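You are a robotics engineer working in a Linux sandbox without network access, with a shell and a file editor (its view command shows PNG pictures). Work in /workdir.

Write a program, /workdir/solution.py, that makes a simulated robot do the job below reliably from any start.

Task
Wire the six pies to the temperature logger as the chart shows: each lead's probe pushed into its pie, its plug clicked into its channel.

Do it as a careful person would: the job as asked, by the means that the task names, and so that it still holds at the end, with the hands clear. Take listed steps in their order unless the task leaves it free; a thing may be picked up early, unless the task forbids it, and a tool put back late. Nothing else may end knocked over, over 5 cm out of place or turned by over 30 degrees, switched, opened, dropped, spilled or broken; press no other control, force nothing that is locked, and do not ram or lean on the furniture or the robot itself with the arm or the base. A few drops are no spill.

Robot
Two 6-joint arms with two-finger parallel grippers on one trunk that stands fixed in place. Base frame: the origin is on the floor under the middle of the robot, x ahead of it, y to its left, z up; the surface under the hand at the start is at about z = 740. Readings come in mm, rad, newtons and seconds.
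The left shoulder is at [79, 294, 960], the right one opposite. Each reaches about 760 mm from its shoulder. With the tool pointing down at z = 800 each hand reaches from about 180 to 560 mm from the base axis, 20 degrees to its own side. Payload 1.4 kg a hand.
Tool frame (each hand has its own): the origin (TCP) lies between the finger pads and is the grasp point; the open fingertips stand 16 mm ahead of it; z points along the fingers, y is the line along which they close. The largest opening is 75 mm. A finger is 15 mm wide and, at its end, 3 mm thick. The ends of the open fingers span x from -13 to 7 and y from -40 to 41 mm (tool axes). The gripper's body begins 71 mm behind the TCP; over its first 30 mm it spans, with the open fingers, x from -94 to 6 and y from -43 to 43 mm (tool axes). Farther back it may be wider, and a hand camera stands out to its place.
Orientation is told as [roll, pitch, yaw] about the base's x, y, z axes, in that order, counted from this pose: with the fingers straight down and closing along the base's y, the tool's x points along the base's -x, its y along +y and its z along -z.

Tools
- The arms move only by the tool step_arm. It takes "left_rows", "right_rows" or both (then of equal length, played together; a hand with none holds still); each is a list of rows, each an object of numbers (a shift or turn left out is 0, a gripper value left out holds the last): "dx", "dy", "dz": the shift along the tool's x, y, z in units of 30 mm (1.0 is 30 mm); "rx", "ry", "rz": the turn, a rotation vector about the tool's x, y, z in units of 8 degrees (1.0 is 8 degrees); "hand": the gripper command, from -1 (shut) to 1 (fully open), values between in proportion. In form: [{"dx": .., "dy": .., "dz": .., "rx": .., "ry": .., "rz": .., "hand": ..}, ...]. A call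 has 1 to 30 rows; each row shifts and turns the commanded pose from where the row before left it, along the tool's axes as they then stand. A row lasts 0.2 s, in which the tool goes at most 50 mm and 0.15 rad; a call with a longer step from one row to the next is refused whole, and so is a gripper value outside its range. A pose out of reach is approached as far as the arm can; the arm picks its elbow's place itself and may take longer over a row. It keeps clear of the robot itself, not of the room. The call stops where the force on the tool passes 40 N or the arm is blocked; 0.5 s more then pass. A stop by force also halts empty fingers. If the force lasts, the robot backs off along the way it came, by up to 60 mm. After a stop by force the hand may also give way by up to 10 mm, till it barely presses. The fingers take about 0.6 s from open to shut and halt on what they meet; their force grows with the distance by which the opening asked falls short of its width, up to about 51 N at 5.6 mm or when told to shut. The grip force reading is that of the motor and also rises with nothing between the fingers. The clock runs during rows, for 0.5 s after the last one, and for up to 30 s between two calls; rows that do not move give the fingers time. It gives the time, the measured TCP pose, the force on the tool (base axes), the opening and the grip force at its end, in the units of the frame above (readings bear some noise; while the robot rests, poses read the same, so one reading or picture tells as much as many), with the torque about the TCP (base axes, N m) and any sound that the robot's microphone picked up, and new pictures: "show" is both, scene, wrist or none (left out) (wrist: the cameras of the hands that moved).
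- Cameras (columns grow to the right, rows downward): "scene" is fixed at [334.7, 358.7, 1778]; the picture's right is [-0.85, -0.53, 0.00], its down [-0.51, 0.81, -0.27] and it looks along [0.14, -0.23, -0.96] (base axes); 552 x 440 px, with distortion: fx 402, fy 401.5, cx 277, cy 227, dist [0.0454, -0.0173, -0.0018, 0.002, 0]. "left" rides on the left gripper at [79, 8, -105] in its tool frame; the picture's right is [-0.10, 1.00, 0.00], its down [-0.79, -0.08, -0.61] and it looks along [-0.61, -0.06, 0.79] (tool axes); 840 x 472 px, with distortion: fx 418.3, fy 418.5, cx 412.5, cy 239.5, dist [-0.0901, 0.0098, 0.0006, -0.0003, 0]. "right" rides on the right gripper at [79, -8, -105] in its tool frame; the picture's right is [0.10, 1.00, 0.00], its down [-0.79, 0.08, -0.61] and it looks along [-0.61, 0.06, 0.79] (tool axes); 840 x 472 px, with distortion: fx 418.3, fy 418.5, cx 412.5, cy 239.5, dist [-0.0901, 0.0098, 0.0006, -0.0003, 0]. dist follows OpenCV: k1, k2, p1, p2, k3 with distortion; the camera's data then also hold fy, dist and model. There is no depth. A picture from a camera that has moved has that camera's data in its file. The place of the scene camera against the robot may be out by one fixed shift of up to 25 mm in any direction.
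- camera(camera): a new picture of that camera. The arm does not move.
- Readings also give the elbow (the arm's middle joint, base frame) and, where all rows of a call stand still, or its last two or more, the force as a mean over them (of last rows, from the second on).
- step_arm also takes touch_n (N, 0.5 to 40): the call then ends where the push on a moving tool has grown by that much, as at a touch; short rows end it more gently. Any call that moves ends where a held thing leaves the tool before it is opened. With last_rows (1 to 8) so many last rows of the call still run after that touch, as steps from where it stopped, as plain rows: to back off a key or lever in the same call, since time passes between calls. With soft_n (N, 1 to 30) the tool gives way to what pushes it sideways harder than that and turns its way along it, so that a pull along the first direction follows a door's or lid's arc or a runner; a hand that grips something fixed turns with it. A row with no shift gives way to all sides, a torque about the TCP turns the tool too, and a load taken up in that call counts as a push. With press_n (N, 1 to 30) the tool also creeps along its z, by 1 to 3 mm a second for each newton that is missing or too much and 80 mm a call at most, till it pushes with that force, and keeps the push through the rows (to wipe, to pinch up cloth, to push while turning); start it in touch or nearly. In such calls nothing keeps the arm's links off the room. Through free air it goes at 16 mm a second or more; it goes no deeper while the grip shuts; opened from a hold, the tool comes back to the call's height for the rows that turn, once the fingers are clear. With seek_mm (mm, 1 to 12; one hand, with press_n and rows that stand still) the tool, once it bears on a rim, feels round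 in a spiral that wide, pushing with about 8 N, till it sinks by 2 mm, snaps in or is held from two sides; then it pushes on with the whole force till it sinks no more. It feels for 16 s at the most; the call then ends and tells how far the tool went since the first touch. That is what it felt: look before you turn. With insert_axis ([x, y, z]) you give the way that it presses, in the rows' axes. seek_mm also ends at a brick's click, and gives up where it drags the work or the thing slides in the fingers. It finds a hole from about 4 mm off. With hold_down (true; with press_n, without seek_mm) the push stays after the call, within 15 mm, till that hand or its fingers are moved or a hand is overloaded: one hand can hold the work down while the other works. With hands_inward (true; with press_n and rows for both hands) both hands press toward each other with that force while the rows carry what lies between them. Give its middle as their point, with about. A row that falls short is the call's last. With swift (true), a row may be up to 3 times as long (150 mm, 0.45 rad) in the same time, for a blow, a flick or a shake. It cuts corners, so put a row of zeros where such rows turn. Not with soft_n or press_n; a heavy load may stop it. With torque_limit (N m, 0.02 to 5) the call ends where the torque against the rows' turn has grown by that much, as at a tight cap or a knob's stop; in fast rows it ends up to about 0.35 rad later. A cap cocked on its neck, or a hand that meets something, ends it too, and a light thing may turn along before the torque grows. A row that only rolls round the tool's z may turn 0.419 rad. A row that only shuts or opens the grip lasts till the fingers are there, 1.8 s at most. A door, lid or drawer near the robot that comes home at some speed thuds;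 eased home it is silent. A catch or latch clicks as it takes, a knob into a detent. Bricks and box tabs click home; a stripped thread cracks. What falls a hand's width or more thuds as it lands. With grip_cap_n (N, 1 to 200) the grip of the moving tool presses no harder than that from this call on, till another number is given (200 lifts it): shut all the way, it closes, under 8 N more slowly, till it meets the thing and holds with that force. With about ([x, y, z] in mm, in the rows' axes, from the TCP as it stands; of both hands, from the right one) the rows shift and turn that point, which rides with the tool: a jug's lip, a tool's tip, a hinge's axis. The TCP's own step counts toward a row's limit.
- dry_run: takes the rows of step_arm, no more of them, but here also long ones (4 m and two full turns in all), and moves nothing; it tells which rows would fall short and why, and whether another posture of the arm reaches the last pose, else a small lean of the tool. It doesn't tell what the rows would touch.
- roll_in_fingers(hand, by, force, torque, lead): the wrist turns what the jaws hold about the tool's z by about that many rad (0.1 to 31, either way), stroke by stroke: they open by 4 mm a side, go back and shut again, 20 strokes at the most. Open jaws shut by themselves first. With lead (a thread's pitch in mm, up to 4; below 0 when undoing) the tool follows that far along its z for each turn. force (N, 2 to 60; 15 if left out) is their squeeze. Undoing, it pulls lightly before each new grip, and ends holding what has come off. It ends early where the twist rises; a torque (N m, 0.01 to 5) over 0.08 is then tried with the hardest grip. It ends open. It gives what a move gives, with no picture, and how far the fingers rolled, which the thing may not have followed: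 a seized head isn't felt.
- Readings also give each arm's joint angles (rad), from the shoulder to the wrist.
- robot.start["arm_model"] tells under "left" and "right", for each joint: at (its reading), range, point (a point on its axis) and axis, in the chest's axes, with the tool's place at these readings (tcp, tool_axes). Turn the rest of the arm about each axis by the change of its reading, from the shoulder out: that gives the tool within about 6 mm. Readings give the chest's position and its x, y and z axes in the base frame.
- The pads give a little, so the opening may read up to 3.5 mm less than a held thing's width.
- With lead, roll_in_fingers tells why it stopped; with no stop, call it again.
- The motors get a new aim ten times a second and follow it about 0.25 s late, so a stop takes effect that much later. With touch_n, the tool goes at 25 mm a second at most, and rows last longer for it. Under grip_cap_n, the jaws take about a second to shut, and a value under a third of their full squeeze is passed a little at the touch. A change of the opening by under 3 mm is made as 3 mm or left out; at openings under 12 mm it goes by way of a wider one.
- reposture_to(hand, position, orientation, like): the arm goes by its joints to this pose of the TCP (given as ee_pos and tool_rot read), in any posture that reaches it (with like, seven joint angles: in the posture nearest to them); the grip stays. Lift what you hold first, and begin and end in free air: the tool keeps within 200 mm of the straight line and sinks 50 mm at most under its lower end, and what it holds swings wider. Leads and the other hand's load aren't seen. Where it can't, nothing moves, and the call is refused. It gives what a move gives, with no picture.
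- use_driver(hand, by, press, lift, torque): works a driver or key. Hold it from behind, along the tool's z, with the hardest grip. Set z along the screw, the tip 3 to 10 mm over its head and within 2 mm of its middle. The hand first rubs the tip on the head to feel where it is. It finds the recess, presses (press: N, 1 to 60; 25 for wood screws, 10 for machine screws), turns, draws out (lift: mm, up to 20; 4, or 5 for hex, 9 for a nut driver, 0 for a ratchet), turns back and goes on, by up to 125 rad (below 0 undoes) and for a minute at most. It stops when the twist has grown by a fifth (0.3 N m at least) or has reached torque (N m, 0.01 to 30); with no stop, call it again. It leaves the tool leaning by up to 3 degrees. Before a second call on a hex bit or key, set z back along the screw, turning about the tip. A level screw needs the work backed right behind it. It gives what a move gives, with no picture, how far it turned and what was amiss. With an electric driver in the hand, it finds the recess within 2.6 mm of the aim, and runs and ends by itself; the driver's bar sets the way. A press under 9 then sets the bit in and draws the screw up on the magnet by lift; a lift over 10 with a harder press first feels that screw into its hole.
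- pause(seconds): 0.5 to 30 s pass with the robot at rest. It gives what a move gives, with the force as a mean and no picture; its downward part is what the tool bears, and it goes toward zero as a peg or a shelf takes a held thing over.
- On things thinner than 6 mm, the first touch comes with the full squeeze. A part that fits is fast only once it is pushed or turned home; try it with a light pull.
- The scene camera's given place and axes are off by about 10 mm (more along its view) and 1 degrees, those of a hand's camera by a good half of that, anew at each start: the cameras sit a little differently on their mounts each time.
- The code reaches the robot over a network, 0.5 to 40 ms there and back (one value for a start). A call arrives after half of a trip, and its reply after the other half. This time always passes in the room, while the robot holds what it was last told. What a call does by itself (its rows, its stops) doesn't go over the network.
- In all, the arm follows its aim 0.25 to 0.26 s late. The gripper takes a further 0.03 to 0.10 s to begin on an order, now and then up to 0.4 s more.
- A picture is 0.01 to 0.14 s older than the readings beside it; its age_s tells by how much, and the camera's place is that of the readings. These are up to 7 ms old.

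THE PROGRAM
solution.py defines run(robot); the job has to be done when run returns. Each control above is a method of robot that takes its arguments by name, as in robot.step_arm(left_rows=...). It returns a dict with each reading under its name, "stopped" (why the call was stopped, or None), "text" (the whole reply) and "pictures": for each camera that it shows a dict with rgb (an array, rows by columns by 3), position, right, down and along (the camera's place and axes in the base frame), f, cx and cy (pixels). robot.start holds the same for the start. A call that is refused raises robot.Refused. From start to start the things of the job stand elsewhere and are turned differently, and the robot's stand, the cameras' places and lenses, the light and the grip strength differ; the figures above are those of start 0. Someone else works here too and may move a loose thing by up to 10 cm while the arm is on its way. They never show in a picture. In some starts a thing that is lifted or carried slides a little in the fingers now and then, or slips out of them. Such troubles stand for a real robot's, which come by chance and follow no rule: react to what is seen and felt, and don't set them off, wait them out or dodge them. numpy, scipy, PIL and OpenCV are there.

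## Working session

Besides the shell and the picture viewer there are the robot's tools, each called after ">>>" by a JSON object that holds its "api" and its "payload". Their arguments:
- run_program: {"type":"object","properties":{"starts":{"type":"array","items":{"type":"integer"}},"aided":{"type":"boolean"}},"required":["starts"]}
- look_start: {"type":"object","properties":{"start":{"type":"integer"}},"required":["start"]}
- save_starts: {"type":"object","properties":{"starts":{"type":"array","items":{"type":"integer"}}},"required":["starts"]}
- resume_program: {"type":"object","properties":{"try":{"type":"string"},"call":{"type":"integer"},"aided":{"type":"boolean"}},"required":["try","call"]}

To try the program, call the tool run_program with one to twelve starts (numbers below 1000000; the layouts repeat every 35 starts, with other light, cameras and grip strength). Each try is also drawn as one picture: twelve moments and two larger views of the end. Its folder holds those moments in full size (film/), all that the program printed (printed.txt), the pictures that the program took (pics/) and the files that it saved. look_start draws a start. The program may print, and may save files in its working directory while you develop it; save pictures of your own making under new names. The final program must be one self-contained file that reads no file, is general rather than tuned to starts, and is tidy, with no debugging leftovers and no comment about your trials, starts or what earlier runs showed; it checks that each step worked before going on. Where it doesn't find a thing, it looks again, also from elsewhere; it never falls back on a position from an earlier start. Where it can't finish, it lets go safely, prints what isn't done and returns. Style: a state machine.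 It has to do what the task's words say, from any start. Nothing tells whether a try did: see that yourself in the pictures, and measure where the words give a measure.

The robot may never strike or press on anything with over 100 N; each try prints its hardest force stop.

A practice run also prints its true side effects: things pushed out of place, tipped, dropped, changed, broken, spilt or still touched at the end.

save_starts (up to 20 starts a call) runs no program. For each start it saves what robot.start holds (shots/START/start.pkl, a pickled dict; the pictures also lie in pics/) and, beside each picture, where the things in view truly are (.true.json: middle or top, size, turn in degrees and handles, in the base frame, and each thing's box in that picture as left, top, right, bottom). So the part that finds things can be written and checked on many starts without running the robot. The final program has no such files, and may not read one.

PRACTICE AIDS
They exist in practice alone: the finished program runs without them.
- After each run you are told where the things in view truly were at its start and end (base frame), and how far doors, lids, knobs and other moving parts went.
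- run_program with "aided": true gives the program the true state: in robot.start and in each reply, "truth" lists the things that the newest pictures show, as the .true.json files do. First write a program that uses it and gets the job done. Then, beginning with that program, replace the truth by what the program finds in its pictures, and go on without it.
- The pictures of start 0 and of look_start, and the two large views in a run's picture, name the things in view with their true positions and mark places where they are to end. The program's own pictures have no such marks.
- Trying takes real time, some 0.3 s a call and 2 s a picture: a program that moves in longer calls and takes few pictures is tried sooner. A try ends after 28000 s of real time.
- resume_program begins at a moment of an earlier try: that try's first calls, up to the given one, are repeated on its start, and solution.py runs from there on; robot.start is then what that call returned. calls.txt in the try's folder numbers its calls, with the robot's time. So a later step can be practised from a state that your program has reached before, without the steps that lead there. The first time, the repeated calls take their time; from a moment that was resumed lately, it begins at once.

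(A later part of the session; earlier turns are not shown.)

```bash
cd /workdir; cat dev/p1_geom.py dev/p2_arm.py
```

```text
import copy
import itertools

import cv2
import numpy as np
from scipy.optimize import least_squares
from scipy.spatial.transform import Rotation
import harness as H  # dev

# Lengths are in mm, in the base frame unless said otherwise.
TABLE_Z = 740.0
PIE_Z = 791.6                    # height of the pies' holes
SOCKET_Z = PIE_Z + 3.4           # height of the logger's top
PIE_PITCH, SOCKET_PITCH = 82.0, 36.0
PIE_GRID = PIE_PITCH * np.array([[x, y, 0] for x in (.5, -.5) for y in (1, 0, -1)])   # A..F
SOCKET_ROW = SOCKET_PITCH * np.array([[0, 2.5 - i, 0] for i in range(6)])             # 1..6
FINGERTIP = np.array([6.0, 1.5, 15.5])   # corner seen by the hand's camera, y beyond half the opening
FULL_OPENING = 75.0
UP = np.array([0.0, 0.0, 1.0])
FINGERS_DOWN = np.diag([-1.0, 1.0, -1.0])


# ---------------------------------------------------------------- geometry

def unit(v):
    v = np.asarray(v, float)
    return v / np.maximum(np.linalg.norm(v, axis=-1, keepdims=True), 1e-9)


def norm(v):
    return np.linalg.norm(v, axis=-1)


def rot(w):
    """Rotation matrices of rotation vectors."""
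    w = np.asarray(w, float)
    return Rotation.from_rotvec(w.reshape(-1, 3)).as_matrix().reshape(w.shape + (3,))


def rotvec(R):
    return Rotation.from_matrix(R.reshape(-1, 3, 3)).as_rotvec().reshape(R.shape[:-1])


def turn(R, v):
    return (R @ np.asarray(v, float)[..., None])[..., 0]


def inverse(R):
    return np.swapaxes(R, -1, -2)


def orthonormal(columns):
    u, _, v = np.linalg.svd(np.array(columns, float).T)
    return u @ v


def about_z(degrees):
    return rot(np.multiply.outer(np.radians(degrees), UP))


def about_y(degrees):
    return rot(np.multiply.outer(np.radians(degrees), [0, 1, 0]))


def leaning(yaw, tilt):
    """Tool axes with the fingers leaning from straight down toward the compass direction yaw."""
    return about_z(yaw) @ about_y(-np.asarray(tilt)) @ FINGERS_DOWN


def heading(v):
    return np.degrees(np.arctan2(v[..., 1], v[..., 0]))


def angle_between(a, b):
    return np.degrees(np.arccos(np.clip(np.sum(unit(a) * unit(b), -1), -1, 1)))


def placed(points, pose, z):
    """Points of a thing that stands at pose = (x, y, yaw) at height z."""
    return points @ about_z(pose[2]).T + [pose[0], pose[1], z]


def plane_grid(x0, x1, y0, y1, z, step):
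    x, y = np.meshgrid(np.arange(x0, x1, step), np.arange(y0, y1, step), indexing="ij")
    return np.stack([x, y, np.full(x.shape, float(z))], -1)


# ---------------------------------------------------------------- arm model

class Kinematics:
    """The nominal arm; every method works on stacks of postures."""

    def __init__(self, model, chest):
        self.used = [i for i, axis in enumerate(model["axis"]) if np.any(axis)]
        self.at = np.array(model["at"])[self.used]
        self.low, self.high = np.array(model["range"])[self.used].T
        self.points = np.array(model["point"])[self.used] + chest
        self.axes = unit(np.array(model["axis"])[self.used])
        self.tcp = np.array(model["tcp"]) + chest
        self.tool = orthonormal(model["tool_axes"])

    def forward(self, q):
        """TCP, tool axes, and a point on and the direction of each joint's axis."""
        q = np.asarray(q, float)
        turns = rot((q - self.at)[..., None] * self.axes)
        R = np.broadcast_to(np.eye(3), q.shape[:-1] + (3, 3))
        t = np.zeros(q.shape[:-1] + (3,))
        points, axes = [], []
        for k in range(6):
            points.append(R @ self.points[k] + t)
            axes.append(R @ self.axes[k])
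            R = R @ turns[..., k, :, :]
            t = points[-1] - R @ self.points[k]
        return R @ self.tcp + t, R @ self.tool, np.stack(points, -2), np.stack(axes, -2)

    def solve(self, p, R, start=None):
        """Joint angles for poses, and their distance (rad) from the limits: below 0 if out of reach."""
        shape = np.broadcast_shapes(np.shape(p)[:-1], np.shape(R)[:-2])
        q = np.broadcast_to(self.at if start is None else start, shape + (6,)).copy()
        weight = np.array([1, 1, 1, 200, 200, 200.0])
        for _ in range(30):
            now_p, now_R, points, axes = self.forward(q)
            error = np.concatenate([p - now_p, rotvec(R @ inverse(now_R))], -1) * weight
            if norm(error).max() < .03:
                break
            Jt = np.concatenate([np.cross(axes, now_p[..., None, :] - points), axes], -1) * weight
            step = np.linalg.solve(Jt @ inverse(Jt) + 30 * np.eye(6), Jt @ error[..., None])[..., 0]
            step /= np.maximum(1, np.abs(step).max(-1, keepdims=True) / .4)
            q = np.clip(q + step, self.low, self.high)
        room = np.minimum(q - self.low, self.high - q)
        room[..., 2] = np.minimum(room[..., 2], .5 * (q[..., 2] - .3))     # a stretched elbow is a limit too
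        return q, np.where(norm(error) < 1, room.min(-1), -.01 * norm(error))


class Posture:
    """What the error model needs to know of joint angles q, last moved in the given directions."""

    MIDDLE = np.array([.5, .5, 1.3, 1.1, 1.57, 0])

    def __init__(self, kin, q, direction):
        p, R, self.points, self.axes = kin.forward(q)
        P, A = self.points, self.axes
        masses = [(1.0, (P[..., 1, :] + P[..., 2, :]) / 2), (.9, (P[..., 2, :] + P[..., 3, :]) / 2),
                  (.4, P[..., 4, :]), (.4, P[..., 5, :]), (.7, p + R @ [-40, 0, -90])]
        torque = np.zeros(np.shape(q))
        for link, (mass, centre) in enumerate(masses):
            moment = np.cross(centre[..., None, :] - P, -9.81e-3 * mass * UP)
            torque += np.sum(moment * A, -1) * (np.arange(6) <= link + 1)
        d = q - self.MIDDLE
        self.terms = np.stack([np.ones_like(d), d, np.sin(2 * d), np.cos(2 * d), torque,
                               np.tanh(torque / .1), direction + 0 * d], -2)
        along = np.stack([np.broadcast_to([1.0, 0, 0], p.shape), A[..., 0, :], unit(P[..., 2, :] - P[..., 1, :]),
                          A[..., 4, :], A[..., 3, :], A[..., 4, :]], -2)
        self.across = np.stack([along, np.cross(A, along)], -3)


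class Errors:
    """How the true arm and its camera differ from their readings; a vector with a prior.

    It holds the camera's mount, a shift of the arm's base, each joint's angle error as a sum
    of the terms of Posture, and the skew of each joint's axis. Angles are in degrees."""

    MEAN = np.concatenate([np.zeros(9), np.zeros(24), [0, 0, .3, .3, 0, 0], [0, .05, 0, .1, .05, .05],
                           [-.11, -.04, 0, -.03, -.08, -.02], np.zeros(12)])
    SPREAD = np.concatenate([[7, 7, 9, .9, .9, .9, 1.5, 1.5, 1.5], [2] * 6, [.9] * 6, [.3] * 12,
                             [.01, .2, .3, .6, .5, .3], [.01, .1, .1, .2, .25, .4], [.04] * 6, [.4] * 12])

    def __init__(self, values):
        self.values = values

    @property
    def strain(self):
        """How unlikely such errors are: the sum of their squares, each in units of its spread."""
        return np.sum(((self.values - self.MEAN) / self.SPREAD) ** 2)

    def correct(self, posture, p, R):
        """True pose of something on the hand that is read at (p, R)."""
        x = self.values
        angle = np.sum(posture.terms * x[9:51].reshape(7, 6), -2)
        skew = np.sum(posture.across * x[51:].reshape(2, 6, 1), -3)
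        turns = rot(np.radians(posture.axes * angle[..., None] + skew))
        for k in range(5, -1, -1):
            pivot = posture.points[..., k, :]
            p, R = pivot + turn(turns[..., k, :, :], p - pivot), turns[..., k, :, :] @ R
        return p + x[6:9], R

    def mounted(self, p, R):
        """Pose of the camera that is said to be at (p, R), as it really sits on its mount."""
        return p + R @ self.values[:3], R @ rot(np.radians(self.values[3:6]))


# ---------------------------------------------------------------- pictures

class View:
    """A picture with its camera's lens and pose (pos, and R with the columns right, down, along)."""

    def __init__(self, picture):
        self.rgb = picture["rgb"]
        self.focal = np.array([picture["f"], picture.get("fy", picture["f"])])
        self.centre = np.array([picture["cx"], picture["cy"]])
        self.dist = np.array(picture.get("dist", np.zeros(5)), float)
        self.pos = np.array(picture["position"], float)
        self.R = orthonormal([picture["right"], picture["down"], picture["along"]])

    def pixels(self, local):
        z = np.maximum(local[..., 2], 1e-3)
        x, y = local[..., 0] / z, local[..., 1] / z
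        r2 = np.minimum(x * x + y * y, 2.5)
        k1, k2, p1, p2, k3 = self.dist
        gain = 1 + r2 * (k1 + r2 * (k2 + r2 * k3))
        return np.stack([x * gain + 2 * p1 * x * y + p2 * (r2 + 2 * x * x),
                         y * gain + p1 * (r2 + 2 * y * y) + 2 * p2 * x * y], -1) * self.focal + self.centre

    def project(self, points):
        return self.pixels((np.asarray(points, float) - self.pos) @ self.R)

    def inside(self, uv, border=1):
        size = np.array(self.rgb.shape[1::-1])
        return np.all((uv >= border) & (uv <= size - 1 - border), -1)

    def rays(self, uv):
        K = np.array([[self.focal[0], 0, self.centre[0]], [0, self.focal[1], self.centre[1]], [0, 0, 1]])
        xy = cv2.undistortPoints(np.array(uv, float).reshape(-1, 1, 2), K, self.dist).reshape(-1, 2)
        return unit(np.c_[xy, np.ones(len(xy))] @ self.R.T).reshape(np.shape(uv)[:-1] + (3,))

    def on_plane(self, uv, z):
        rays = self.rays(uv)
        return self.pos + rays * ((z - self.pos[2]) / rays[..., 2])[..., None]

    def sample(self, points, image=None):
        """The picture's values at a 2-D array of points, and which of them are in view."""
        uv = self.project(points).astype(np.float32)
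        image = self.rgb if image is None else image
        return cv2.remap(image, uv[..., 0], uv[..., 1], cv2.INTER_LINEAR), self.inside(uv)


def silhouette(view, parts):
    """Where a picture shows convex parts, given by their corners."""
    mask = np.zeros(view.rgb.shape[:2], np.uint8)
    for corners in parts:
        if np.min((corners - view.pos) @ view.R[:, 2]) > 5:
            cv2.fillConvexPoly(mask, cv2.convexHull(np.int32(np.round(view.project(corners)))), 1)
    return mask


def box_corners(low, high):
    return np.array(list(itertools.product(*zip(low, high))), float)


def box_distance(points, low, high):
    """Distance of points from a box; below 0 inside it."""
    outside = np.maximum(low - points, points - high)
    return norm(np.maximum(outside, 0)) + np.minimum(outside.max(-1), 0)


def ring_kernel(inner, outer):
    n = int(outer) + 1
    radius = np.hypot(*np.mgrid[-n:n + 1, -n:n + 1])
    return ((radius >= inner) & (radius <= outer)).astype(np.uint8)


def find_holes(view, kind, middle, half):
    """Pixels of the round holes of pies (grey on crust) or sockets (dark on white) in a patch."""
    step = .7
    z = PIE_Z if kind == "pie" else SOCKET_Z
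    grid = plane_grid(middle[0] - half[0], middle[0] + half[0], middle[1] - half[1], middle[1] + half[1], z, step)
    image, seen = view.sample(grid)
    red, green, blue = cv2.split(cv2.GaussianBlur(image.astype(np.float32) + 3, (0, 0), .6 / step))
    warmth = (red - blue) / (red + blue)
    if kind == "pie":
        level, fits, kernel = red - blue, seen & (warmth > .2), ring_kernel(4.8 / step, 8 / step)
    else:
        level, fits, kernel = green, seen & (warmth < .22) & (green > 45), ring_kernel(5.3 / step, 6.3 / step)
    around = cv2.erode(level * fits, kernel)
    score = (around - level) / np.maximum(cv2.dilate(level, kernel), 5) * (around > 8)
    n = int(4.5 / step)
    offsets = np.stack(np.mgrid[-n:n + 1, -n:n + 1], -1)
    holes = []
    for i, j in np.argwhere((score == cv2.dilate(score, np.ones((11, 11)))) & (score > .2)):
        if n <= i < score.shape[0] - n and n <= j < score.shape[1] - n:
            depth = (around[i, j] - level[i - n:i + n + 1, j - n:j + n + 1]) / (around[i, j] - level[i, j])
            weight = np.clip(depth - .25, 0, .5) * (norm(offsets) <= n)
            if 2 * step * np.sqrt(np.sum(weight > .25) / np.pi) > 2.9:
                holes.append(grid[i, j] + np.r_[step * np.tensordot(weight, offsets) / weight.sum(), 0])
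    return view.project(np.reshape(holes, (-1, 3)))


def match_pattern(model, found, reach, warp, tolerance):
    """Pairs {model index: found index} under the best shift (up to reach) and turn or scale (up to warp)."""
    model, found = model[:, 0] + 1j * model[:, 1], found[:, 0] + 1j * found[:, 1]
    best, pairs = 0, {}
    for i, j in itertools.combinations(range(len(model)), 2):
        factor = (found[:, None] - found[None]) / (model[i] - model[j])
        for a, b in np.argwhere(np.abs(factor - 1) < warp):
            moved = (model - model[i]) * factor[a, b] + found[a]
            shift = abs(moved.mean() - model.mean())
            gaps = np.abs(moved[:, None] - found[None])
            near = gaps.min(1) < tolerance
            score = near.sum() - gaps.min(1)[near].sum() / tolerance / 3 - .4 * shift / reach
            if shift < reach and score > best:
                best, pairs = score, {k: gaps[k].argmin() for k in np.flatnonzero(near)}
    return pairs


def find_fingertip(rgb, guess):
    """Pixel of the tip of a dark finger that points up the picture near guess, or None."""
    x0, y0 = int(guess[0]) - 50, int(guess[1]) - 55
    patch = cv2.GaussianBlur(rgb[y0:y0 + 135, x0:x0 + 100].astype(np.float32), (0, 0), .7).max(-1)
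    patch = cv2.resize(patch, None, fx=4, fy=4, interpolation=cv2.INTER_CUBIC)
    dark, light = np.percentile(patch[-120:], 12), np.median(patch[:240])
    mask = cv2.morphologyEx((patch < .55 * dark + .45 * light).astype(np.uint8), cv2.MORPH_OPEN, np.ones((7, 7)))
    count, labels, stats, _ = cv2.connectedComponentsWithStats(mask)
    rooted = [i for i in range(1, count) if stats[i, 1] + stats[i, 3] == mask.shape[0]]
    if not rooted or light < 1.8 * dark:
        return None
    mask = labels == max(rooted, key=lambda i: stats[i, 4])
    top = np.argmax(mask.sum(1) >= 12)
    if not 8 <= top < len(mask) - 140:
        return None
    labels = cv2.connectedComponents(np.uint8(mask[top:top + 141]))[1]
    wedge = labels == labels[0].max()
    widths = wedge[::20].sum(1) / 4          # they grow steadily on a finger, but not on a lead or its end
    if not (8 < widths[2] < 21 and 14 < widths[5] < 40 and np.diff(widths).min() > .4):
        return None
    column = np.nonzero(wedge[8:20])[1].mean()
    return np.array([x0, y0]) + (np.array([column, top]) + .5) / 4 - .5


# ---------------------------------------------------------------- the arms

STIFFNESS = np.array([80.0, 80, 80, 12, 10, 10])                 # of the joints, N m/rad
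STICKING = np.radians([.22, .33, .18, .25, .2, .25])              # how far each joint trails its aim
# The controller keeps these spheres round the left hand (centre in its tool frame, radius) out of these boxes.
HAND_SPHERES = np.array([[76, 14, -132, 46], [-30, 20, -65, 75], [-30, -20, -65, 75], [-12, 49, -187, 28],
< truncated lines 335-421 >
... or by the joints where they must."""
        poses, (p0, R0), q0 = [], self.commanded, self.q
        for p, R in waypoints:
            p1, R1, q1, room = self.reading_for(p, R)
            if room < 0:
                raise Trouble("a pose is out of the %s arm's reach" % self.name)
            swing = rotvec(R0.T @ R1)
            n = max(1, int(np.ceil(max(norm(p1 - p0) / step, norm(swing) / min(.13, step / 150)))))
            share = np.arange(1, n + 1)[:, None] / n
            ps, Rs = p0 + share * (p1 - p0), R0 @ rot(share * swing)
            if n > 2 and self.kin.solve(ps, Rs, q0 + share * (q1 - q0))[1].min() < .005:
                share = np.arange(1, 2 * n + 1)[:, None] / (2 * n)
                ps, Rs = self.kin.forward(q0 + share * (q1 - q0))[:2]
                ps[-1], Rs[-1] = p1, R1
            poses += zip(ps, Rs)
            p0, R0, q0 = p1, R1, q1
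        return poses

    def in_short_steps(self, poses):
        """The poses to command, with more between them where a row would be too long."""
        steps = []
        for (p0, R0), (p1, R1) in zip([self.commanded] + poses, poses):
            swing = rotvec(R0.T @ R1)
            n = int(max(norm(p1 - p0) / 46, norm(swing) / .14)) + 1
            steps += [(p0 + k / n * (p1 - p0), R0 @ rot(k / n * swing)) for k in range(1, n + 1)]
        return steps

    def rows(self, poses, opening=None):
        """Rows of step_arm that lead through poses to command."""
        rows = []
        for p, R in poses:
            p0, R0 = self.commanded
            values = np.r_[(p - p0) @ R0 / 30, np.degrees(rotvec(R0.T @ R)) / 8]
            rows.append(dict(zip(("dx", "dy", "dz", "rx", "ry", "rz"), map(float, values))))
            if opening is not None:
                rows[-1]["hand"] = 2 * opening / FULL_OPENING - 1
            self.commanded = p, R
        return rows

    def move(self, *waypoints, step=44.0, opening=None, **options):
        return self.rig.drive({self: self.path(waypoints, step)}, opening, **options)

    def get_in_step(self):
        """Command the present aim outright, so that the rows start from a known one again."""
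        p, R = self.commanded
        angles = Rotation.from_matrix(R @ FINGERS_DOWN).as_euler("xyz")
        like = np.insert(self.q, 2, 0)
        self.read(self.rig.robot.reposture_to(hand=self.name, position=p.tolist(), orientation=angles.tolist(), like=like.tolist()))
        self.in_step = True
        H.log("in step", self.name, self.read_pose[0] - p)  # dev

    def joints_for(self, pose):
        return self.kin.solve(*pose, self.q)[0]

    def learn_sag(self, way, trust):
        """Note how far the joints hang from their aims, having last moved the given way (-1 to 1)."""
        trailing = self.joints_for(self.commanded) - self.joints_for(self.read_pose)
        self.sag = self.sag + trust * (trailing - STICKING * way - self.sag)

    def reading_near(self, p, R):
        """The pose that will be read at a true pose nearby."""
        now_p, now_R = self.pose
        return self.read_pose[0] + p - now_p, R @ now_R.T @ self.read_pose[1]

    def nudge(self, p, R, free=True, step=10.0):
        """A short move to a true pose that allows for the joints' sag and friction."""
        q, goal = self.joints_for(self.read_pose), self.joints_for(self.reading_near(p, R))
        way = np.sign(goal - q) * (np.abs(goal - q) > .0005)
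        distance = norm(p - self.pose[0])
        if distance > 60:
            raise Trouble("the %s arm has not followed its commands" % self.name)
        shares = np.r_[np.linspace(0, 1, 2 + int(distance / step))[1:], 1]
        aims = q + shares[:, None] * (goal - q) + self.sag + STICKING * way
        reply = self.rig.drive({self: list(zip(*self.kin.forward(aims)[:2]))}, contact=True)
        if free and not reply["stopped"]:
            self.learn_sag(way, .5 * np.abs(way))
        H.log("nudge", self.name, f"asked {distance:.1f} left", p - self.pose[0], "F", self.force)  # dev
        return reply

    def settle(self, p, R, tolerance=.6, rounds=3):
        """Bring the tool close to a true pose nearby."""
        for _ in range(rounds):
            if norm(self.pose[0] - p) > tolerance:
                self.nudge(p, R)

    def pushing(self, q, force, point, wrist=1.0):
        """The pose to command for a push at a point of the tool, at joint angles q; the wrist does this share of its part."""
        p, R, points, axes = self.kin.forward(q)
        torques = turn(np.cross(axes, ((p + turn(R, point))[..., None, :] - points) / 1000), force)
        return self.kin.forward(q + self.sag + torques / STIFFNESS * np.repeat([1, wrist], 3))[:2]

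    def press(self, read_pose, forces, point=np.zeros(3)):
        """Command the tool to stay at a read pose, or pass through several, and push with one force after the other.

        Such a command lies far beyond the tool, and must not be one that the controller would cut short."""
        q = self.joints_for(read_pose)
        if q.ndim > 1:
            q = q + STICKING * np.tanh(np.diff(q, axis=0, prepend=[self.joints_for(self.read_pose)]) / .0005)
        for wrist, share in ((1, 1), (.85, 1), (.7, 1), (.5, 1), (.25, 1), (.5, .8), (.5, .6), (.5, .4)):
            poses = list(zip(*self.pushing(q, share * np.asarray(forces), point, wrist)))
            if not np.any(forces) or self.accepts(poses):
                if wrist < 1: H.log("wrist", wrist, share)  # dev
                return self.rig.drive({self: poses}, contact=True)
        raise Trouble("the %s arm has no room to push" % self.name)

    def relax(self):
        """Stop pushing on whatever the tool touches."""
        self.press(self.read_pose, np.zeros((2, 3)))
        if norm(self.force) > 10:
            self.get_in_step()

    def stay(self, rows=1, opening=None, **options):
        return self.rig.drive({self: [self.commanded] * rows}, opening, contact=True, **options)

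    def view(self, picture):
        view = View(picture)
        view.arm, view.q, view.direction = self, self.q, self.direction
        view.width, view.read_pose = self.width, (view.pos, view.R)
        view.wood, view.mount = self.wood, self.camera_mount
        self.locate(view)
        return view

    def locate(self, view):
        posture = Posture(self.kin, view.q, view.direction)
        view.pos, view.R = self.errors.correct(posture, *self.errors.mounted(*view.read_pose))

    def look(self):
        reply = self.rig.robot.camera(camera=self.name)
        view = self.view(reply["pictures"][self.name])
        H.seen(view)  # dev
        return view

    def measure_fingertips(self, view):
        p, R = self.camera_mount
        for sign in (-1, 1):
            point = (FINGERTIP + [0, view.width / 2, 0]) * [1, sign, 1]
            pixel = find_fingertip(view.rgb, view.pixels((point - p) @ R))
            if pixel is not None:
                self.fingertips.append((point, pixel))


class Rig:
    """Both arms, and the tin and the logger by which they are calibrated."""

    def __init__(self, robot):
        self.robot = robot
        self.arms = self.left, self.right = Arm(self, "left"), Arm(self, "right")
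        self.lens = View(robot.start["pictures"]["left"])
        self.tin = self.logger = None        # x, y, yaw
        self.tops = None
        self.standing = set()                # the holes in which ends stand
        self.snapped = False                 # whether a snap has been heard since this was cleared

    def other(self, arm):
        return self.right if arm is self.left else self.left

    def drive(self, paths, opening=None, contact=False, resume=True, **options):
        """Play paths of one or both arms; the last call's reply.

        Unless contact is meant, a stop is Trouble, and a call that ends early for another reason is resumed once."""
        before = {arm: arm.commanded for arm in paths}
        paths = {arm: arm.in_short_steps(path) for arm, path in paths.items()}
        count = min(max(map(len, paths.values())), 30)
        rows = {arm.name + "_rows": arm.rows((path + path[-1:] * count)[:count], opening) for arm, path in paths.items()}
        reply = self.robot.step_arm(**rows, **options)
        for arm in self.arms:
            arm.read(reply)
        self.snapped |= "snap" in reply["text"]
        rest, fell_short = {}, False
        for arm, path in paths.items():
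            (p, R), played = arm.read_pose, [before[arm]] + path[:count]
            gaps = [max(norm(p - aim_p), 220 * norm(rotvec(R.T @ aim_R))) for aim_p, aim_R in played]
            rest[arm] = path[count:]
            if reply["stopped"] or not contact and gaps[-1] > 20:
                H.log("RESYNC", arm.name, reply["stopped"], p - played[-1][0], [l for l in reply["text"].split("\n") if "[" not in l and "width" not in l and "force:" not in l])  # dev
                arm.commanded, arm.in_step, arm.sag = arm.read_pose, False, arm.sag * bool(reply["stopped"])
                rest[arm], fell_short = path[np.argmin(gaps):] * resume, True
            elif not contact:
                way = np.tanh((arm.joints_for(played[-1]) - arm.joints_for(played[-2])) / STICKING)
                arm.learn_sag(way, float(np.abs(way).max() > .5))
        if reply["stopped"] and not contact:
            raise Trouble(reply["stopped"])
        rest = {arm: path for arm, path in rest.items() if path and not reply["stopped"]}
        return self.drive(rest, opening, contact, resume and not fell_short, **options) if rest else reply

    @property
    def holes(self):
        """Pies A to F, then sockets 1 to 6."""
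        return self.holes_at(self.tin, self.logger)

    @staticmethod
    def holes_at(tin, logger):
        return np.vstack([placed(PIE_GRID, tin, PIE_Z), placed(SOCKET_ROW, logger, SOCKET_Z)])

    def boxes(self):
        """Pose, lowest and highest corner of the tin, its pies, the logger and the chart behind it."""
        return [(self.tin, [-96, -128, TABLE_Z], [81, 128, 777]), (self.tin, [-74, -115, 777], [74, 115, 795]),
                (self.logger, [-30, -123, TABLE_Z], [60, 123, SOCKET_Z]), (self.logger, [85, -165, TABLE_Z], [150, 165, 950])]

    def clearance(self, points):
        """Distance of points from the boxes and the standing ends; below 0 inside them."""
        distances = []
        for hole in self.holes[list(self.standing)]:
            offset = points - hole
            offset[..., 2] = np.maximum(offset[..., 2] - 42, 0)
            distances.append(norm(offset) - BODY_RADIUS)
        for pose, low, high in self.boxes():
            distances.append(box_distance((points - [pose[0], pose[1], 0]) @ about_z(pose[2]), low, high))
        return np.min(distances, 0)

    def calibrate(self):
        """Fit both arms' errors and the places of tin and logger to everything that was measured."""
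        size = len(Errors.MEAN)
        data = []
        for arm in self.arms:
            views = arm.sightings
            seen = [(i, k, uv) for i, view in enumerate(views) for k, uv in view.holes.items()]
            stack = lambda get: np.array([get(view) for view in views])
            posture = Posture(arm.kin, stack(lambda v: v.q), stack(lambda v: v.direction)) if views else None
            data.append((posture, stack(lambda v: v.read_pose[0]), stack(lambda v: v.read_pose[1]),
                         [np.array(c) for c in zip(*seen)], [np.array(c) for c in zip(*arm.fingertips)]))
        places = np.r_[self.tin, self.logger]

        def misfit(x, which):
            posture, p, R, seen, tips = data[which]
            scaled = x[6 + which * size:][:size]
            errors, parts = Errors(Errors.MEAN + scaled * Errors.SPREAD), [np.zeros((0, 2))]
            if seen:
                p, R = errors.correct(posture, *errors.mounted(p, R))
                index, hole, uv = seen
                points = self.holes_at(x[:3], x[3:6])[hole]
                parts.append((self.lens.pixels(turn(inverse(R[index]), points - p[index])) - uv) / .7)
            if tips:
                p, R = errors.mounted(*self.arms[which].mount)
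                parts.append((self.lens.pixels((tips[0] - p) @ R) - tips[1]) / .5)
            return np.r_[np.vstack(parts).ravel(), scaled]

        x = np.concatenate([places] + [(arm.errors.values - Errors.MEAN) / Errors.SPREAD for arm in self.arms])
        for _ in range(8):
            normal, gradient = np.diag(np.r_[np.full(6, 1e-3), np.zeros(2 * size)]), np.zeros(len(x))
            for which in (0, 1):
                free = np.r_[:6, 6 + which * size:6 + (which + 1) * size]
                r = misfit(x, which)
                J = np.array([misfit(x + 1e-3 * (np.arange(len(x)) == k), which) - r for k in free]) / 1e-3
                trust = np.r_[1 / (1 + r[:-size] ** 2 / 16), np.ones(size)]
                normal[np.ix_(free, free)] += J * trust @ J.T
                gradient[free] += J * trust @ r
            step = np.linalg.solve(normal, gradient)
            x = x - step
            if np.abs(step).max() < .05:
                break
        self.tin, self.logger = x[:3], x[3:6]
        for which, arm in enumerate(self.arms):
            arm.errors = Errors(Errors.MEAN + x[6 + which * size:][:size] * Errors.SPREAD)
            for view in arm.sightings:
                arm.locate(view)

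    def fit_view(self, view, points, pixels, spread=(30, 6)):
        """Correct a view's pose by known points; the largest misfit in pixels."""
        p, R = view.pos, view.R

        def misfit(x):
            view.pos, view.R = p + x[:3], rot(np.radians(x[3:])) @ R
            return np.r_[(view.project(points) - pixels).ravel() / .3, x / np.repeat(spread, 3)]

        misfit(least_squares(misfit, np.zeros(6)).x)
        return norm(view.project(points) - pixels).max()

    def row_is_known(self):
        return any(max(view.holes) > 5 for arm in self.arms for view in arm.sightings)

    def identify_holes(self, view, reach, warp):
        """Set view.holes = {index in self.holes: pixel} for the holes that the view shows.

        A part of the row of sockets counts only where it cannot be mistaken for another part."""
        holes, view.holes = self.holes, {}
        for first, kind, half in ((0, "pie", (85, 115)), (6, "socket", (45, 110))):
            pattern, pairs = holes[first:first + 6], {}
            pixels = find_holes(view, kind, pattern.mean(0), np.add(half, max(reach, 25)))
            if len(pixels) >= 3:
                pairs = match_pattern(pattern, view.on_plane(pixels, pattern[0, 2]), reach, warp, 3 + 30 * warp)
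            if len(pairs) >= (3 if kind == "pie" or reach < SOCKET_PITCH / 2 else 6):
                view.holes.update({first + k: pixels[j] for k, j in pairs.items()})
                self.fit_view(view, holes[list(view.holes)], np.array(list(view.holes.values())))
                reach = 14
            reach = reach if self.row_is_known() else 60
        return view.holes
```

```bash
cd /workdir; sed -n 1,100p dev/p2_arm.py
```

```text
# ---------------------------------------------------------------- the arms

STIFFNESS = np.array([80.0, 80, 80, 12, 10, 10])                 # of the joints, N m/rad
STICKING = np.radians([.22, .33, .18, .25, .2, .25])              # how far each joint trails its aim
# The controller keeps these spheres round the left hand (centre in its tool frame, radius) out of these boxes.
HAND_SPHERES = np.array([[76, 14, -132, 46], [-30, 20, -65, 75], [-30, -20, -65, 75], [-12, 49, -187, 28],
                         [-12, -49, -187, 28], [4, 38, -4, 34], [4, -38, -4, 34]], float)
FRAME_BOXES = np.array([[[-500, -420, 0], [142, 420, 845]], [[-500, 266, 0], [89, 334, 983]]], float)


class Trouble(Exception):
    """A step did not work."""


def room_from_frame(p, R, side):
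    """How far a hand stays from the robot's own frame, with 200 mm counted like a radian of a joint's room."""
    mirror = [1, side, 1]
    centres = (p[..., None, :] + (HAND_SPHERES[:, :3] * mirror) @ inverse(R)) * mirror
    gaps = np.minimum(*(box_distance(centres, *box) for box in FRAME_BOXES)) - HAND_SPHERES[:, 3]
    return (gaps.min(-1) - 4) / 200


class Arm:
    """One arm. Poses (p, R) are true ones; read and commanded poses are in the motors' terms."""

    def __init__(self, rig, name):
        start = rig.robot.start
        self.rig, self.name = rig, name
        self.side = 1 if name == "left" else -1
        self.kin = Kinematics(start["arm_model"][name], np.array(start["chest position"]))
        self.base = self.kin.points[0]
        self.errors = Errors(Errors.MEAN.copy())
        self.direction = np.zeros(6)
        self.turning_point = None
        self.sag = np.zeros(6)
        self.read(start)
        self.commanded, self.in_step = self.read_pose, True     # in_step: whether the commanded pose is known exactly
        camera = View(start["pictures"][name])
        p, R = self.read_pose
        self.mount = (camera.pos - p) @ R, R.T @ camera.R
        self.wood = wood_colour(camera.rgb)
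        self.fingertips = []          # (point in the tool frame, pixel)
        self.sightings = []           # views in which holes were measured

    def read(self, reply):
        name = self.name
        self.q = np.array(reply[name + "_joint angles"])[self.kin.used]
        R = Rotation.from_euler("xyz", reply[name + "_tool_rot"]).as_matrix() @ FINGERS_DOWN
        self.read_pose = np.array(reply[name + "_ee_pos"], float), R
        self.force = np.array(reply[name + "_force"], float)
        self.torque = np.array(reply[name + "_ft_torque"], float)
        self.width, self.squeeze = reply[name + "_width"], reply[name + "_gripper_force"]
        if self.turning_point is None:
            self.turning_point = self.q
        travel = self.q - self.turning_point
        self.direction = np.clip(self.direction + np.where(np.abs(travel) > .004, travel / .006, 0), -1, 1)
        self.turning_point = np.where(np.abs(travel) > .004, self.q, self.turning_point)

    @property
    def pose(self):
        return self.errors.correct(Posture(self.kin, self.q, self.direction), *self.read_pose)

    @property
    def camera_mount(self):
        """The camera's true place and axes in the tool frame."""
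        return self.errors.mounted(*self.mount)

    def reading_for(self, p, R):
        """Pose to command, joint angles and room to the limits for true poses."""
        aim_p, aim_R, q = np.asarray(p, float), R, self.q
        for _ in range(3):
            q, _ = self.kin.solve(aim_p, aim_R, q)
            direction = np.clip(self.direction + (q - self.q) / .006, -1, 1)
            true_p, true_R = self.errors.correct(Posture(self.kin, q, direction), aim_p, aim_R)
            aim_p, aim_R = aim_p + p - true_p, R @ inverse(true_R) @ aim_R
        q, room = self.kin.solve(aim_p, aim_R, q)
        return aim_p, aim_R, q, np.minimum(room, room_from_frame(aim_p, aim_R, self.side))

    def room(self, p, R):
        return self.reading_for(p, R)[3]

    def accepts(self, poses):
        """Whether the controller would take the tool through some poses to command."""
        commanded = self.commanded
        rows = self.rows(poses)
        self.commanded = commanded
        return "fall short" not in self.rig.robot.dry_run(**{self.name + "_rows": rows})["text"]

    def reaches(self, *poses):
        return self.accepts([self.reading_for(*pose)[:2] for pose in poses])

    def path(self, waypoints, step=44.0):
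        """Poses to command, a row apart, through true waypoints: straight, or by the joints where they must."""
        poses, (p0, R0), q0 = [], self.commanded, self.q
        for p, R in waypoints:
            p1, R1, q1, room = self.reading_for(p, R)
            if room < 0:
                raise Trouble("a pose is out of the %s arm's reach" % self.name)
```

```bash
cd /workdir; cat dev/p7_insert.py
```

```text
# ---------------------------------------------------------------- putting an end into its hole

FEELING_FORCE = 4.0
TESTING_FORCE = {"plug": 10.0, "probe": 5.5}
# Where the tip is set down, one touch after the other: beyond the hole as the camera sees it, and to its side.
TOUCHES = np.array([[5, 0, 0], [0, 0, 0], [0, 0, 0], [-2, 0, 0], [2, 0, 0], [-4, 1, 0], [-6, 0, 0], [4, -1, 0]])
OVER_ENDS, OVER_LEADS = 915, 1020        # heights of the TCP that clear the standing ends, and any loop of their leads


def upright_pose(held, tip, stance):
    """Pose of the hand that holds an end with its tip at a point.

    A stance is the hand's compass direction and the degrees by which the end leans from upright along it."""
    yaw, lean = np.moveaxis(stance, -1, 0)
    R = leaning(yaw, swing_of(held))
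    R = rot(np.radians(lean)[..., None] * R[..., 1]) @ rot(np.cross(turn(R, held.axis), -UP)) @ R
    return tip - turn(R, held.tip), R


def stances(rig, arm, held, index, leans=(0,)):
    """Stances over a hole, and their merit: 1 with ample room, 0 or less with none."""
    hole, offsets = rig.holes[index], np.array(list(itertools.product(range(-40, 41, 10), leans)), float)
    options = offsets + [heading(hole - arm.base), 0]
    over = lambda height: upright_pose(held, hole + height * UP, options)
    depth = PIN_LENGTH[held.kind]
    q, room = arm.reading_for(*over(-depth - 12))[2:]
    room = np.minimum(room, arm.room(*over(25)))
    gap = hand_clearance(rig, *over(-depth), RELEASE_OPENING)
    cramped = np.clip(.05 - room_from_frame(*arm.pushing(q, -20 * UP, held.tip), arm.side), 0, .15)
    merit = np.minimum(np.minimum((room - .02) / .07, (gap + 8) / 16), 1) - np.abs(offsets) @ [.005, .25]
    return options, np.where(room > .005, merit - 3 * cramped * np.clip(merit, 0, 1), -2)


def plan_swing(rig, arm, held, index):
    """The least swing that will do for a hole, the one that suits it best, and the largest."""
    swings = np.arange(22, 59, 3)
    merit = stances(rig, arm, swung(held, swings[:, None]), index)[1].max(1)
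    good = swings[merit > min(.05, merit.max() - .3)]
    least, most = good.min() - 1, good.max() + 1
    wanted = min(max(31, least + 9), least + .45 * (most - least))
    H.log("swings", merit.round(1).tolist(), least, wanted, most)  # dev
    return min(least, wanted - 5), wanted, min(most + 1, max(42, wanted + 7))


def choose_stance(rig, arm, held, index, tried):
    """The best stance over a hole, if possible one that differs from those that were tried."""
    hole = rig.holes[index]
    options, merit = stances(rig, arm, held, index, leans=(0, -2.5, 2.5, -4.5, 4.5))
    worn = sum(np.abs(options[:, 0] - stance[0]) < 15 for stance in tried)
    for k in np.argsort(.6 * worn - merit)[:20]:
        H.log("stance", options[k], f"merit {merit[k]:.2f}")  # dev
        heights = 26, -PIN_LENGTH[held.kind] - 15
        if merit[k] > -.8 and arm.reaches(*(upright_pose(held, hole + height * UP, options[k]) for height in heights)):
            return options[k]
    raise Trouble("the hand has no room over the hole")


def hover(rig, arm, held, index, tried):
    """Bring the held end upright over its hole, wherever that is now; the hole's place and the stance."""
    top, moved = rig.tops[index // 6], True
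    low = np.interp(swing_of(held), (42, 54), (26, 16))      # any higher, the hole would be out of the picture
    for _ in range(4):
        hole, stance = rig.holes[index], choose_stance(rig, arm, held, index, tried)
        nearer = hole - 60 * unit((hole - arm.base) * [1, 1, 0])
        over = lambda height: nearest_in_reach(arm, *upright_pose(held, hole + height * UP, stance),
                                               upright_pose(swung(held, 55), nearer + height * UP, stance))
        if rig.standing:
            arm.move(over(80), over(50), over(low))
        else:
            p, R = arm.pose          # a low way drags the lead's other end least
            arm.move(nearest_in_reach(arm, np.r_[p[:2], over(26)[0][2]], R, over(26)), over(26), over(low))
        view = arm.look()
        seen = top.sight(view, index)
        if seen is not None or not moved or top.holes_seen(view, top.pose, within=4):
            return hole if seen is None else seen, stance
        arm.move(over(80), viewpoint(arm, np.r_[top.pose[:2], top.z], 290, stance[0], 15, ahead=14))
        if not top.track(arm.look()):
            raise Trouble("the %s is not where it was" % top.name)
        moved = norm(rig.holes[index] - hole) > 5
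    raise Trouble("the %s keeps moving" % top.name)


def tip_of(arm, held):
    return held.carried(*arm.pose).tip


def lift_off(arm, height):
    """Read positions that take the tool straight up to a height."""
    p = arm.read_pose[0]
    return np.array([p] + [np.r_[p[:2], height]] * 2)


def touch_down(arm, held, p, R):
    """Set the tip down at a read pose and lean on it lightly.

    It comes in from one side each time, so that the joints' friction and play act alike."""
    way_in = np.array([[-4, 5, 9], [-4, 5, 9], [0, 0, 6], [0, 0, 3], [0, 0, 0], [0, 0, -3], [0, 0, -3]])
    way_in = p + way_in @ about_z(heading(p - arm.base)).T
    arm.press((np.vstack([lift_off(arm, p[2] + 9), way_in]), R), np.zeros(3))
    arm.press(arm.read_pose, [-FEELING_FORCE * UP] * 2, held.tip)


def lead_beside(view, colour, held):
    """Whether a coloured lead shows so close to the tip of the held end that its body might pinch it."""
    view = in_tool_frame(view)
    spokes = rot(np.multiply.outer(np.radians(np.arange(0, 360, 30)), held.axis))[..., 1]
    rings = held.tip - 4 * held.axis + np.multiply.outer([4, 5.5, 7], spokes)
    return view.sample(rings, Sight(view, colour).neutral)[0].mean() < .96


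def brush_aside(arm, p, R):
    """Take the tip round a read pose, just above the top, so that no lead stays where the body would pinch it."""
    radii = np.r_[5, 8, np.full(9, 12), 6]
    circle = radii[:, None] * about_z(heading(arm.read_pose[0] - p) + 45 * np.arange(len(radii)))[..., 0]
    arm.press((np.vstack([lift_off(arm, p[2]), p + circle]), R), np.zeros(3))


def is_caught(arm, held):
    """Whether the tip stays put when it is pushed to either side with hardly any weight on it."""
    p, R = arm.read_pose
    for sign, limit in ((1, 9), (-1, 13)):
        before = arm.read_pose[0]
        arm.press((p, R), [3 * sign * R[:, 1] - 1.5 * UP] * 2, held.tip)
        H.log("caught", f"{abs((arm.read_pose[0] - before) @ R[:, 1]):.1f}", arm.read_pose[0] - p, arm.force)  # dev
        if abs((arm.read_pose[0] - before) @ R[:, 1]) > limit:
            return False
    arm.press((p, R), [-FEELING_FORCE * UP] * 2, held.tip)
    return True


def works_in(arm, held, level, miss):
    """Stir the tip toward a hole close by and push on it; whether it sinks below the top's level and is held there."""
    down, depth = -FEELING_FORCE * UP, lambda: level - tip_of(arm, held)[2]
    p, R = arm.read_pose
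    if depth() < 5:
        sideways = np.r_[np.linspace(1.2, 2.2, 8), 0][:, None] * about_z(45 * np.arange(9))[..., 0]
        arm.press((p + np.clip(miss, -2, 2), R), down + sideways, held.tip)
        H.log("stir", f"{depth():.1f}", arm.read_pose[0] - p, arm.force)  # dev
    if depth() < 1:
        return False
    p, R = arm.read_pose
    arm.press((p - 2.5 * UP, R), [-TESTING_FORCE[held.kind] * UP] * 3, held.tip)
    H.log("sink", f"{depth():.1f}", arm.force)  # dev
    return arm.rig.snapped or depth() > 4.5 and is_caught(arm, held)


def enter(rig, arm, colour, held, index, hole, stance):
    """Try to bring the tip of the held end into its hole; the end in the tool frame, and whether it is in.

    The tip is first set down just beyond the hole, where the camera sees both on one level.
    Each further touch is aimed by what the last one missed."""
    top = rig.tops[index // 6]
    arm.nudge(*upright_pose(held, hole + 13 * UP, stance))
    view = arm.look()
    held, seen = in_hand_again(view, colour, held), top.sight(view, index)
    hole = hole if seen is None else seen
    H.draw(view, [held.carried(*arm.pose)], "aim", 130, 2, [hole])  # dev
    axes, level = about_z(heading(hole - view.pos)), hole[2]
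    p, R = arm.reading_near(*upright_pose(held, hole, stance))
    for count, offset in enumerate(TOUCHES @ axes.T):
        touch_down(arm, held, p + offset, R)
        view = arm.look()
        held = in_hand_again(view, colour, held)
        tip = tip_of(arm, held)
        seen = top.hole_near(view, index, tip - offset)
        miss = -offset if seen is None else np.clip(seen - tip, -10, 10)
        ahead, aside, _ = miss @ axes
        H.log("touch", count, f"miss {ahead:.1f} {aside:.1f} seen {seen is not None} depth {level - tip[2]:.1f} by reading", (hole - tip) @ axes, arm.force)  # dev
        H.draw(view, [held.carried(*arm.pose)], "touch", 130, 2, [tip + miss])  # dev
        crowded = count < 2 and lead_beside(view, colour, held)
        if seen is not None and (ahead < -3 or abs(aside) > 2.5):
            level = tip[2]
        elif not crowded and works_in(arm, held, level, miss):
            return held, True
        p, depth = p + offset + miss, level - tip_of(arm, held)[2]
        if crowded or count == 0 and rig.standing and depth < 3:
            H.log("brush", crowded, f"{depth:.1f}")  # dev
            brush_aside(arm, np.r_[p[:2], arm.read_pose[0][2] + max(depth + 1, 2)], R)
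    arm.press((lift_off(arm, p[2] + 15), R), np.zeros(3))
    return held, False


def push_home(rig, arm, held):
    """Push an entered end straight down, harder and harder, until it snaps in and once more; whether it did."""
    p, R = arm.read_pose

    def press(force, ahead):
        reply = arm.press((np.r_[p[:2], arm.read_pose[0][2] - ahead], R), [-force * UP] * 3, held.tip)
        H.log("press", force, f"depth {(PIE_Z if held.kind == 'probe' else SOCKET_Z) - tip_of(arm, held)[2]:.1f}", arm.read_pose[0] - p, arm.force, reply["stopped"], rig.snapped)  # dev
        return holding(arm) and not reply["stopped"] and norm((arm.read_pose[0] - p)[:2]) < 5 + force / 5

    for force in range(8 if held.kind == "probe" else 12, 37, 4):
        if not press(force, 3 if force < 10 else 2):
            break
        if rig.snapped:
            press(min(force + 4, max(force, 24)), 2)
            break
    if holding(arm):
        if force > 12 and arm.force[2] > force / 2:
            press(force / 2, 0)
        press(4, 0)
    arm.relax()
    return rig.snapped


def take_again(rig, arm, colour, held, index):
    """Grip an end that stands part of the way in its hole; the end in the tool frame."""
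    held = swung(End(held.kind, GRIP + GRIP_TO_FRONT[held.kind] * UP, UP), swing_of(held))
    stance, tip = choose_stance(rig, arm, held, index, []), rig.holes[index] - 9 * UP
    for back in (110, 45, 22, 8, 0):
        p, R = upright_pose(held, tip, stance)
        if back > 40:
            arm.move(nearest_in_reach(arm, p - back * R[:, 2], R, (p, R)), step=22, opening=RELEASE_OPENING + 4)
        else:
            arm.settle(p - back * R[:, 2], R, tolerance=1.2, rounds=2)
        if 0 < back < 100:
            view, front = arm.look(), tip + PIN_LENGTH[held.kind] * UP
            sight = Sight(view, colour, own_hand(view))
            place = lambda x: End(held.kind, front + x @ [UP, R[:, 1]], np.tile(-UP, (len(x), 1)))
            found = sight.refine(place, sight.search(place, (4 + back // 3, 3 + back // 6))[0], np.full(2, 20.0))
            H.log("standing", back, found.tip - tip, f"q{found.quality:.2f}")  # dev
            H.draw(view, [found], "standing", 100)  # dev
            if found.quality < .35:
                raise Trouble("the %s %s does not stand in its hole" % (colour, held.kind))
            tip = found.tip
    arm.stay(opening=0, grip_cap_n=FULL_GRIP)
    return in_hand(arm.look(), colour, held, (6, 3, 1, 0, 1), (4, 2.5, 2, .7, 2), trust=.5)


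def withdraw(arm):
    """Open the fingers and draw them back along their length, so that they slip out from under any lead."""
    arm.stay(2, opening=RELEASE_OPENING)
    p, R = arm.pose
    drawn = lambda height: nearest_in_reach(arm, p + R[:, 2] * height / R[2, 2], R, (p + height * UP, R))
    arm.move(drawn(18), step=12)
    arm.move(drawn(45), drawn(OVER_ENDS - p[2]), step=22)


def rise(arm, height):
    """Take the hand up to a height, and somewhat back along its fingers, so that a lead on them slips off their tips."""
    p, R = arm.pose
    way = UP - R[:, 2]
    easy = np.r_[arm.base[:2] + 280 * unit((p - arm.base)[:2]), height], leaning(heading(np.cross(R[:, 1], UP)), 25)
    arm.move(nearest_in_reach(arm, p + way * max(height - p[2], 0) / way[2], R, easy), step=22)


def draw_out(arm):
    """Lift the held end straight up, out of any hole that it is in; whether it came."""
    p, R = arm.pose
    for height in (12, 25, 40):
        arm.nudge(p + height * UP, R, free=False)
        if arm.pose[0][2] - p[2] < height - 11:
            return False
    return True


def tip_logger(rig, arm, held, flat, forces):
    """Pull a plug that is fast in the logger toward the robot, so that the logger's rear comes off the table.

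    flat is the read pose at which it stands flat. The forces follow each other until it has tipped far enough."""
    back, leftward, _ = about_z(rig.logger[2]).T
    moved = lambda: (flat[0] - arm.read_pose[0]) @ back
    for force in forces:
        tipped = rot(-leftward * np.clip(moved() + force / 3, 0, 18) / 70) @ flat[1]
        arm.press((flat[0], tipped), [force * (.5 * UP - back)] * 2, held.grip)
        H.log("tip", force, arm.read_pose[0] - flat[0], arm.force, arm.torque * 10, np.degrees(rotvec(arm.read_pose[1] @ flat[1].T)), arm.width)  # dev
        if force > forces[0] and moved() > 15 or not holding(arm):
            break


def tow(arm, way):
    """Draw the held end along just over the table, unless its lead holds it back; whether it came."""
    p, R = arm.pose
    for distance in range(18, 91, 18):
        arm.nudge(p + distance * way, R, free=False)
        H.log("tow", distance, arm.pose[0] - p, arm.force)  # dev
        if (arm.pose[0] - p) @ way < distance - 25:
            return False
    return True
```

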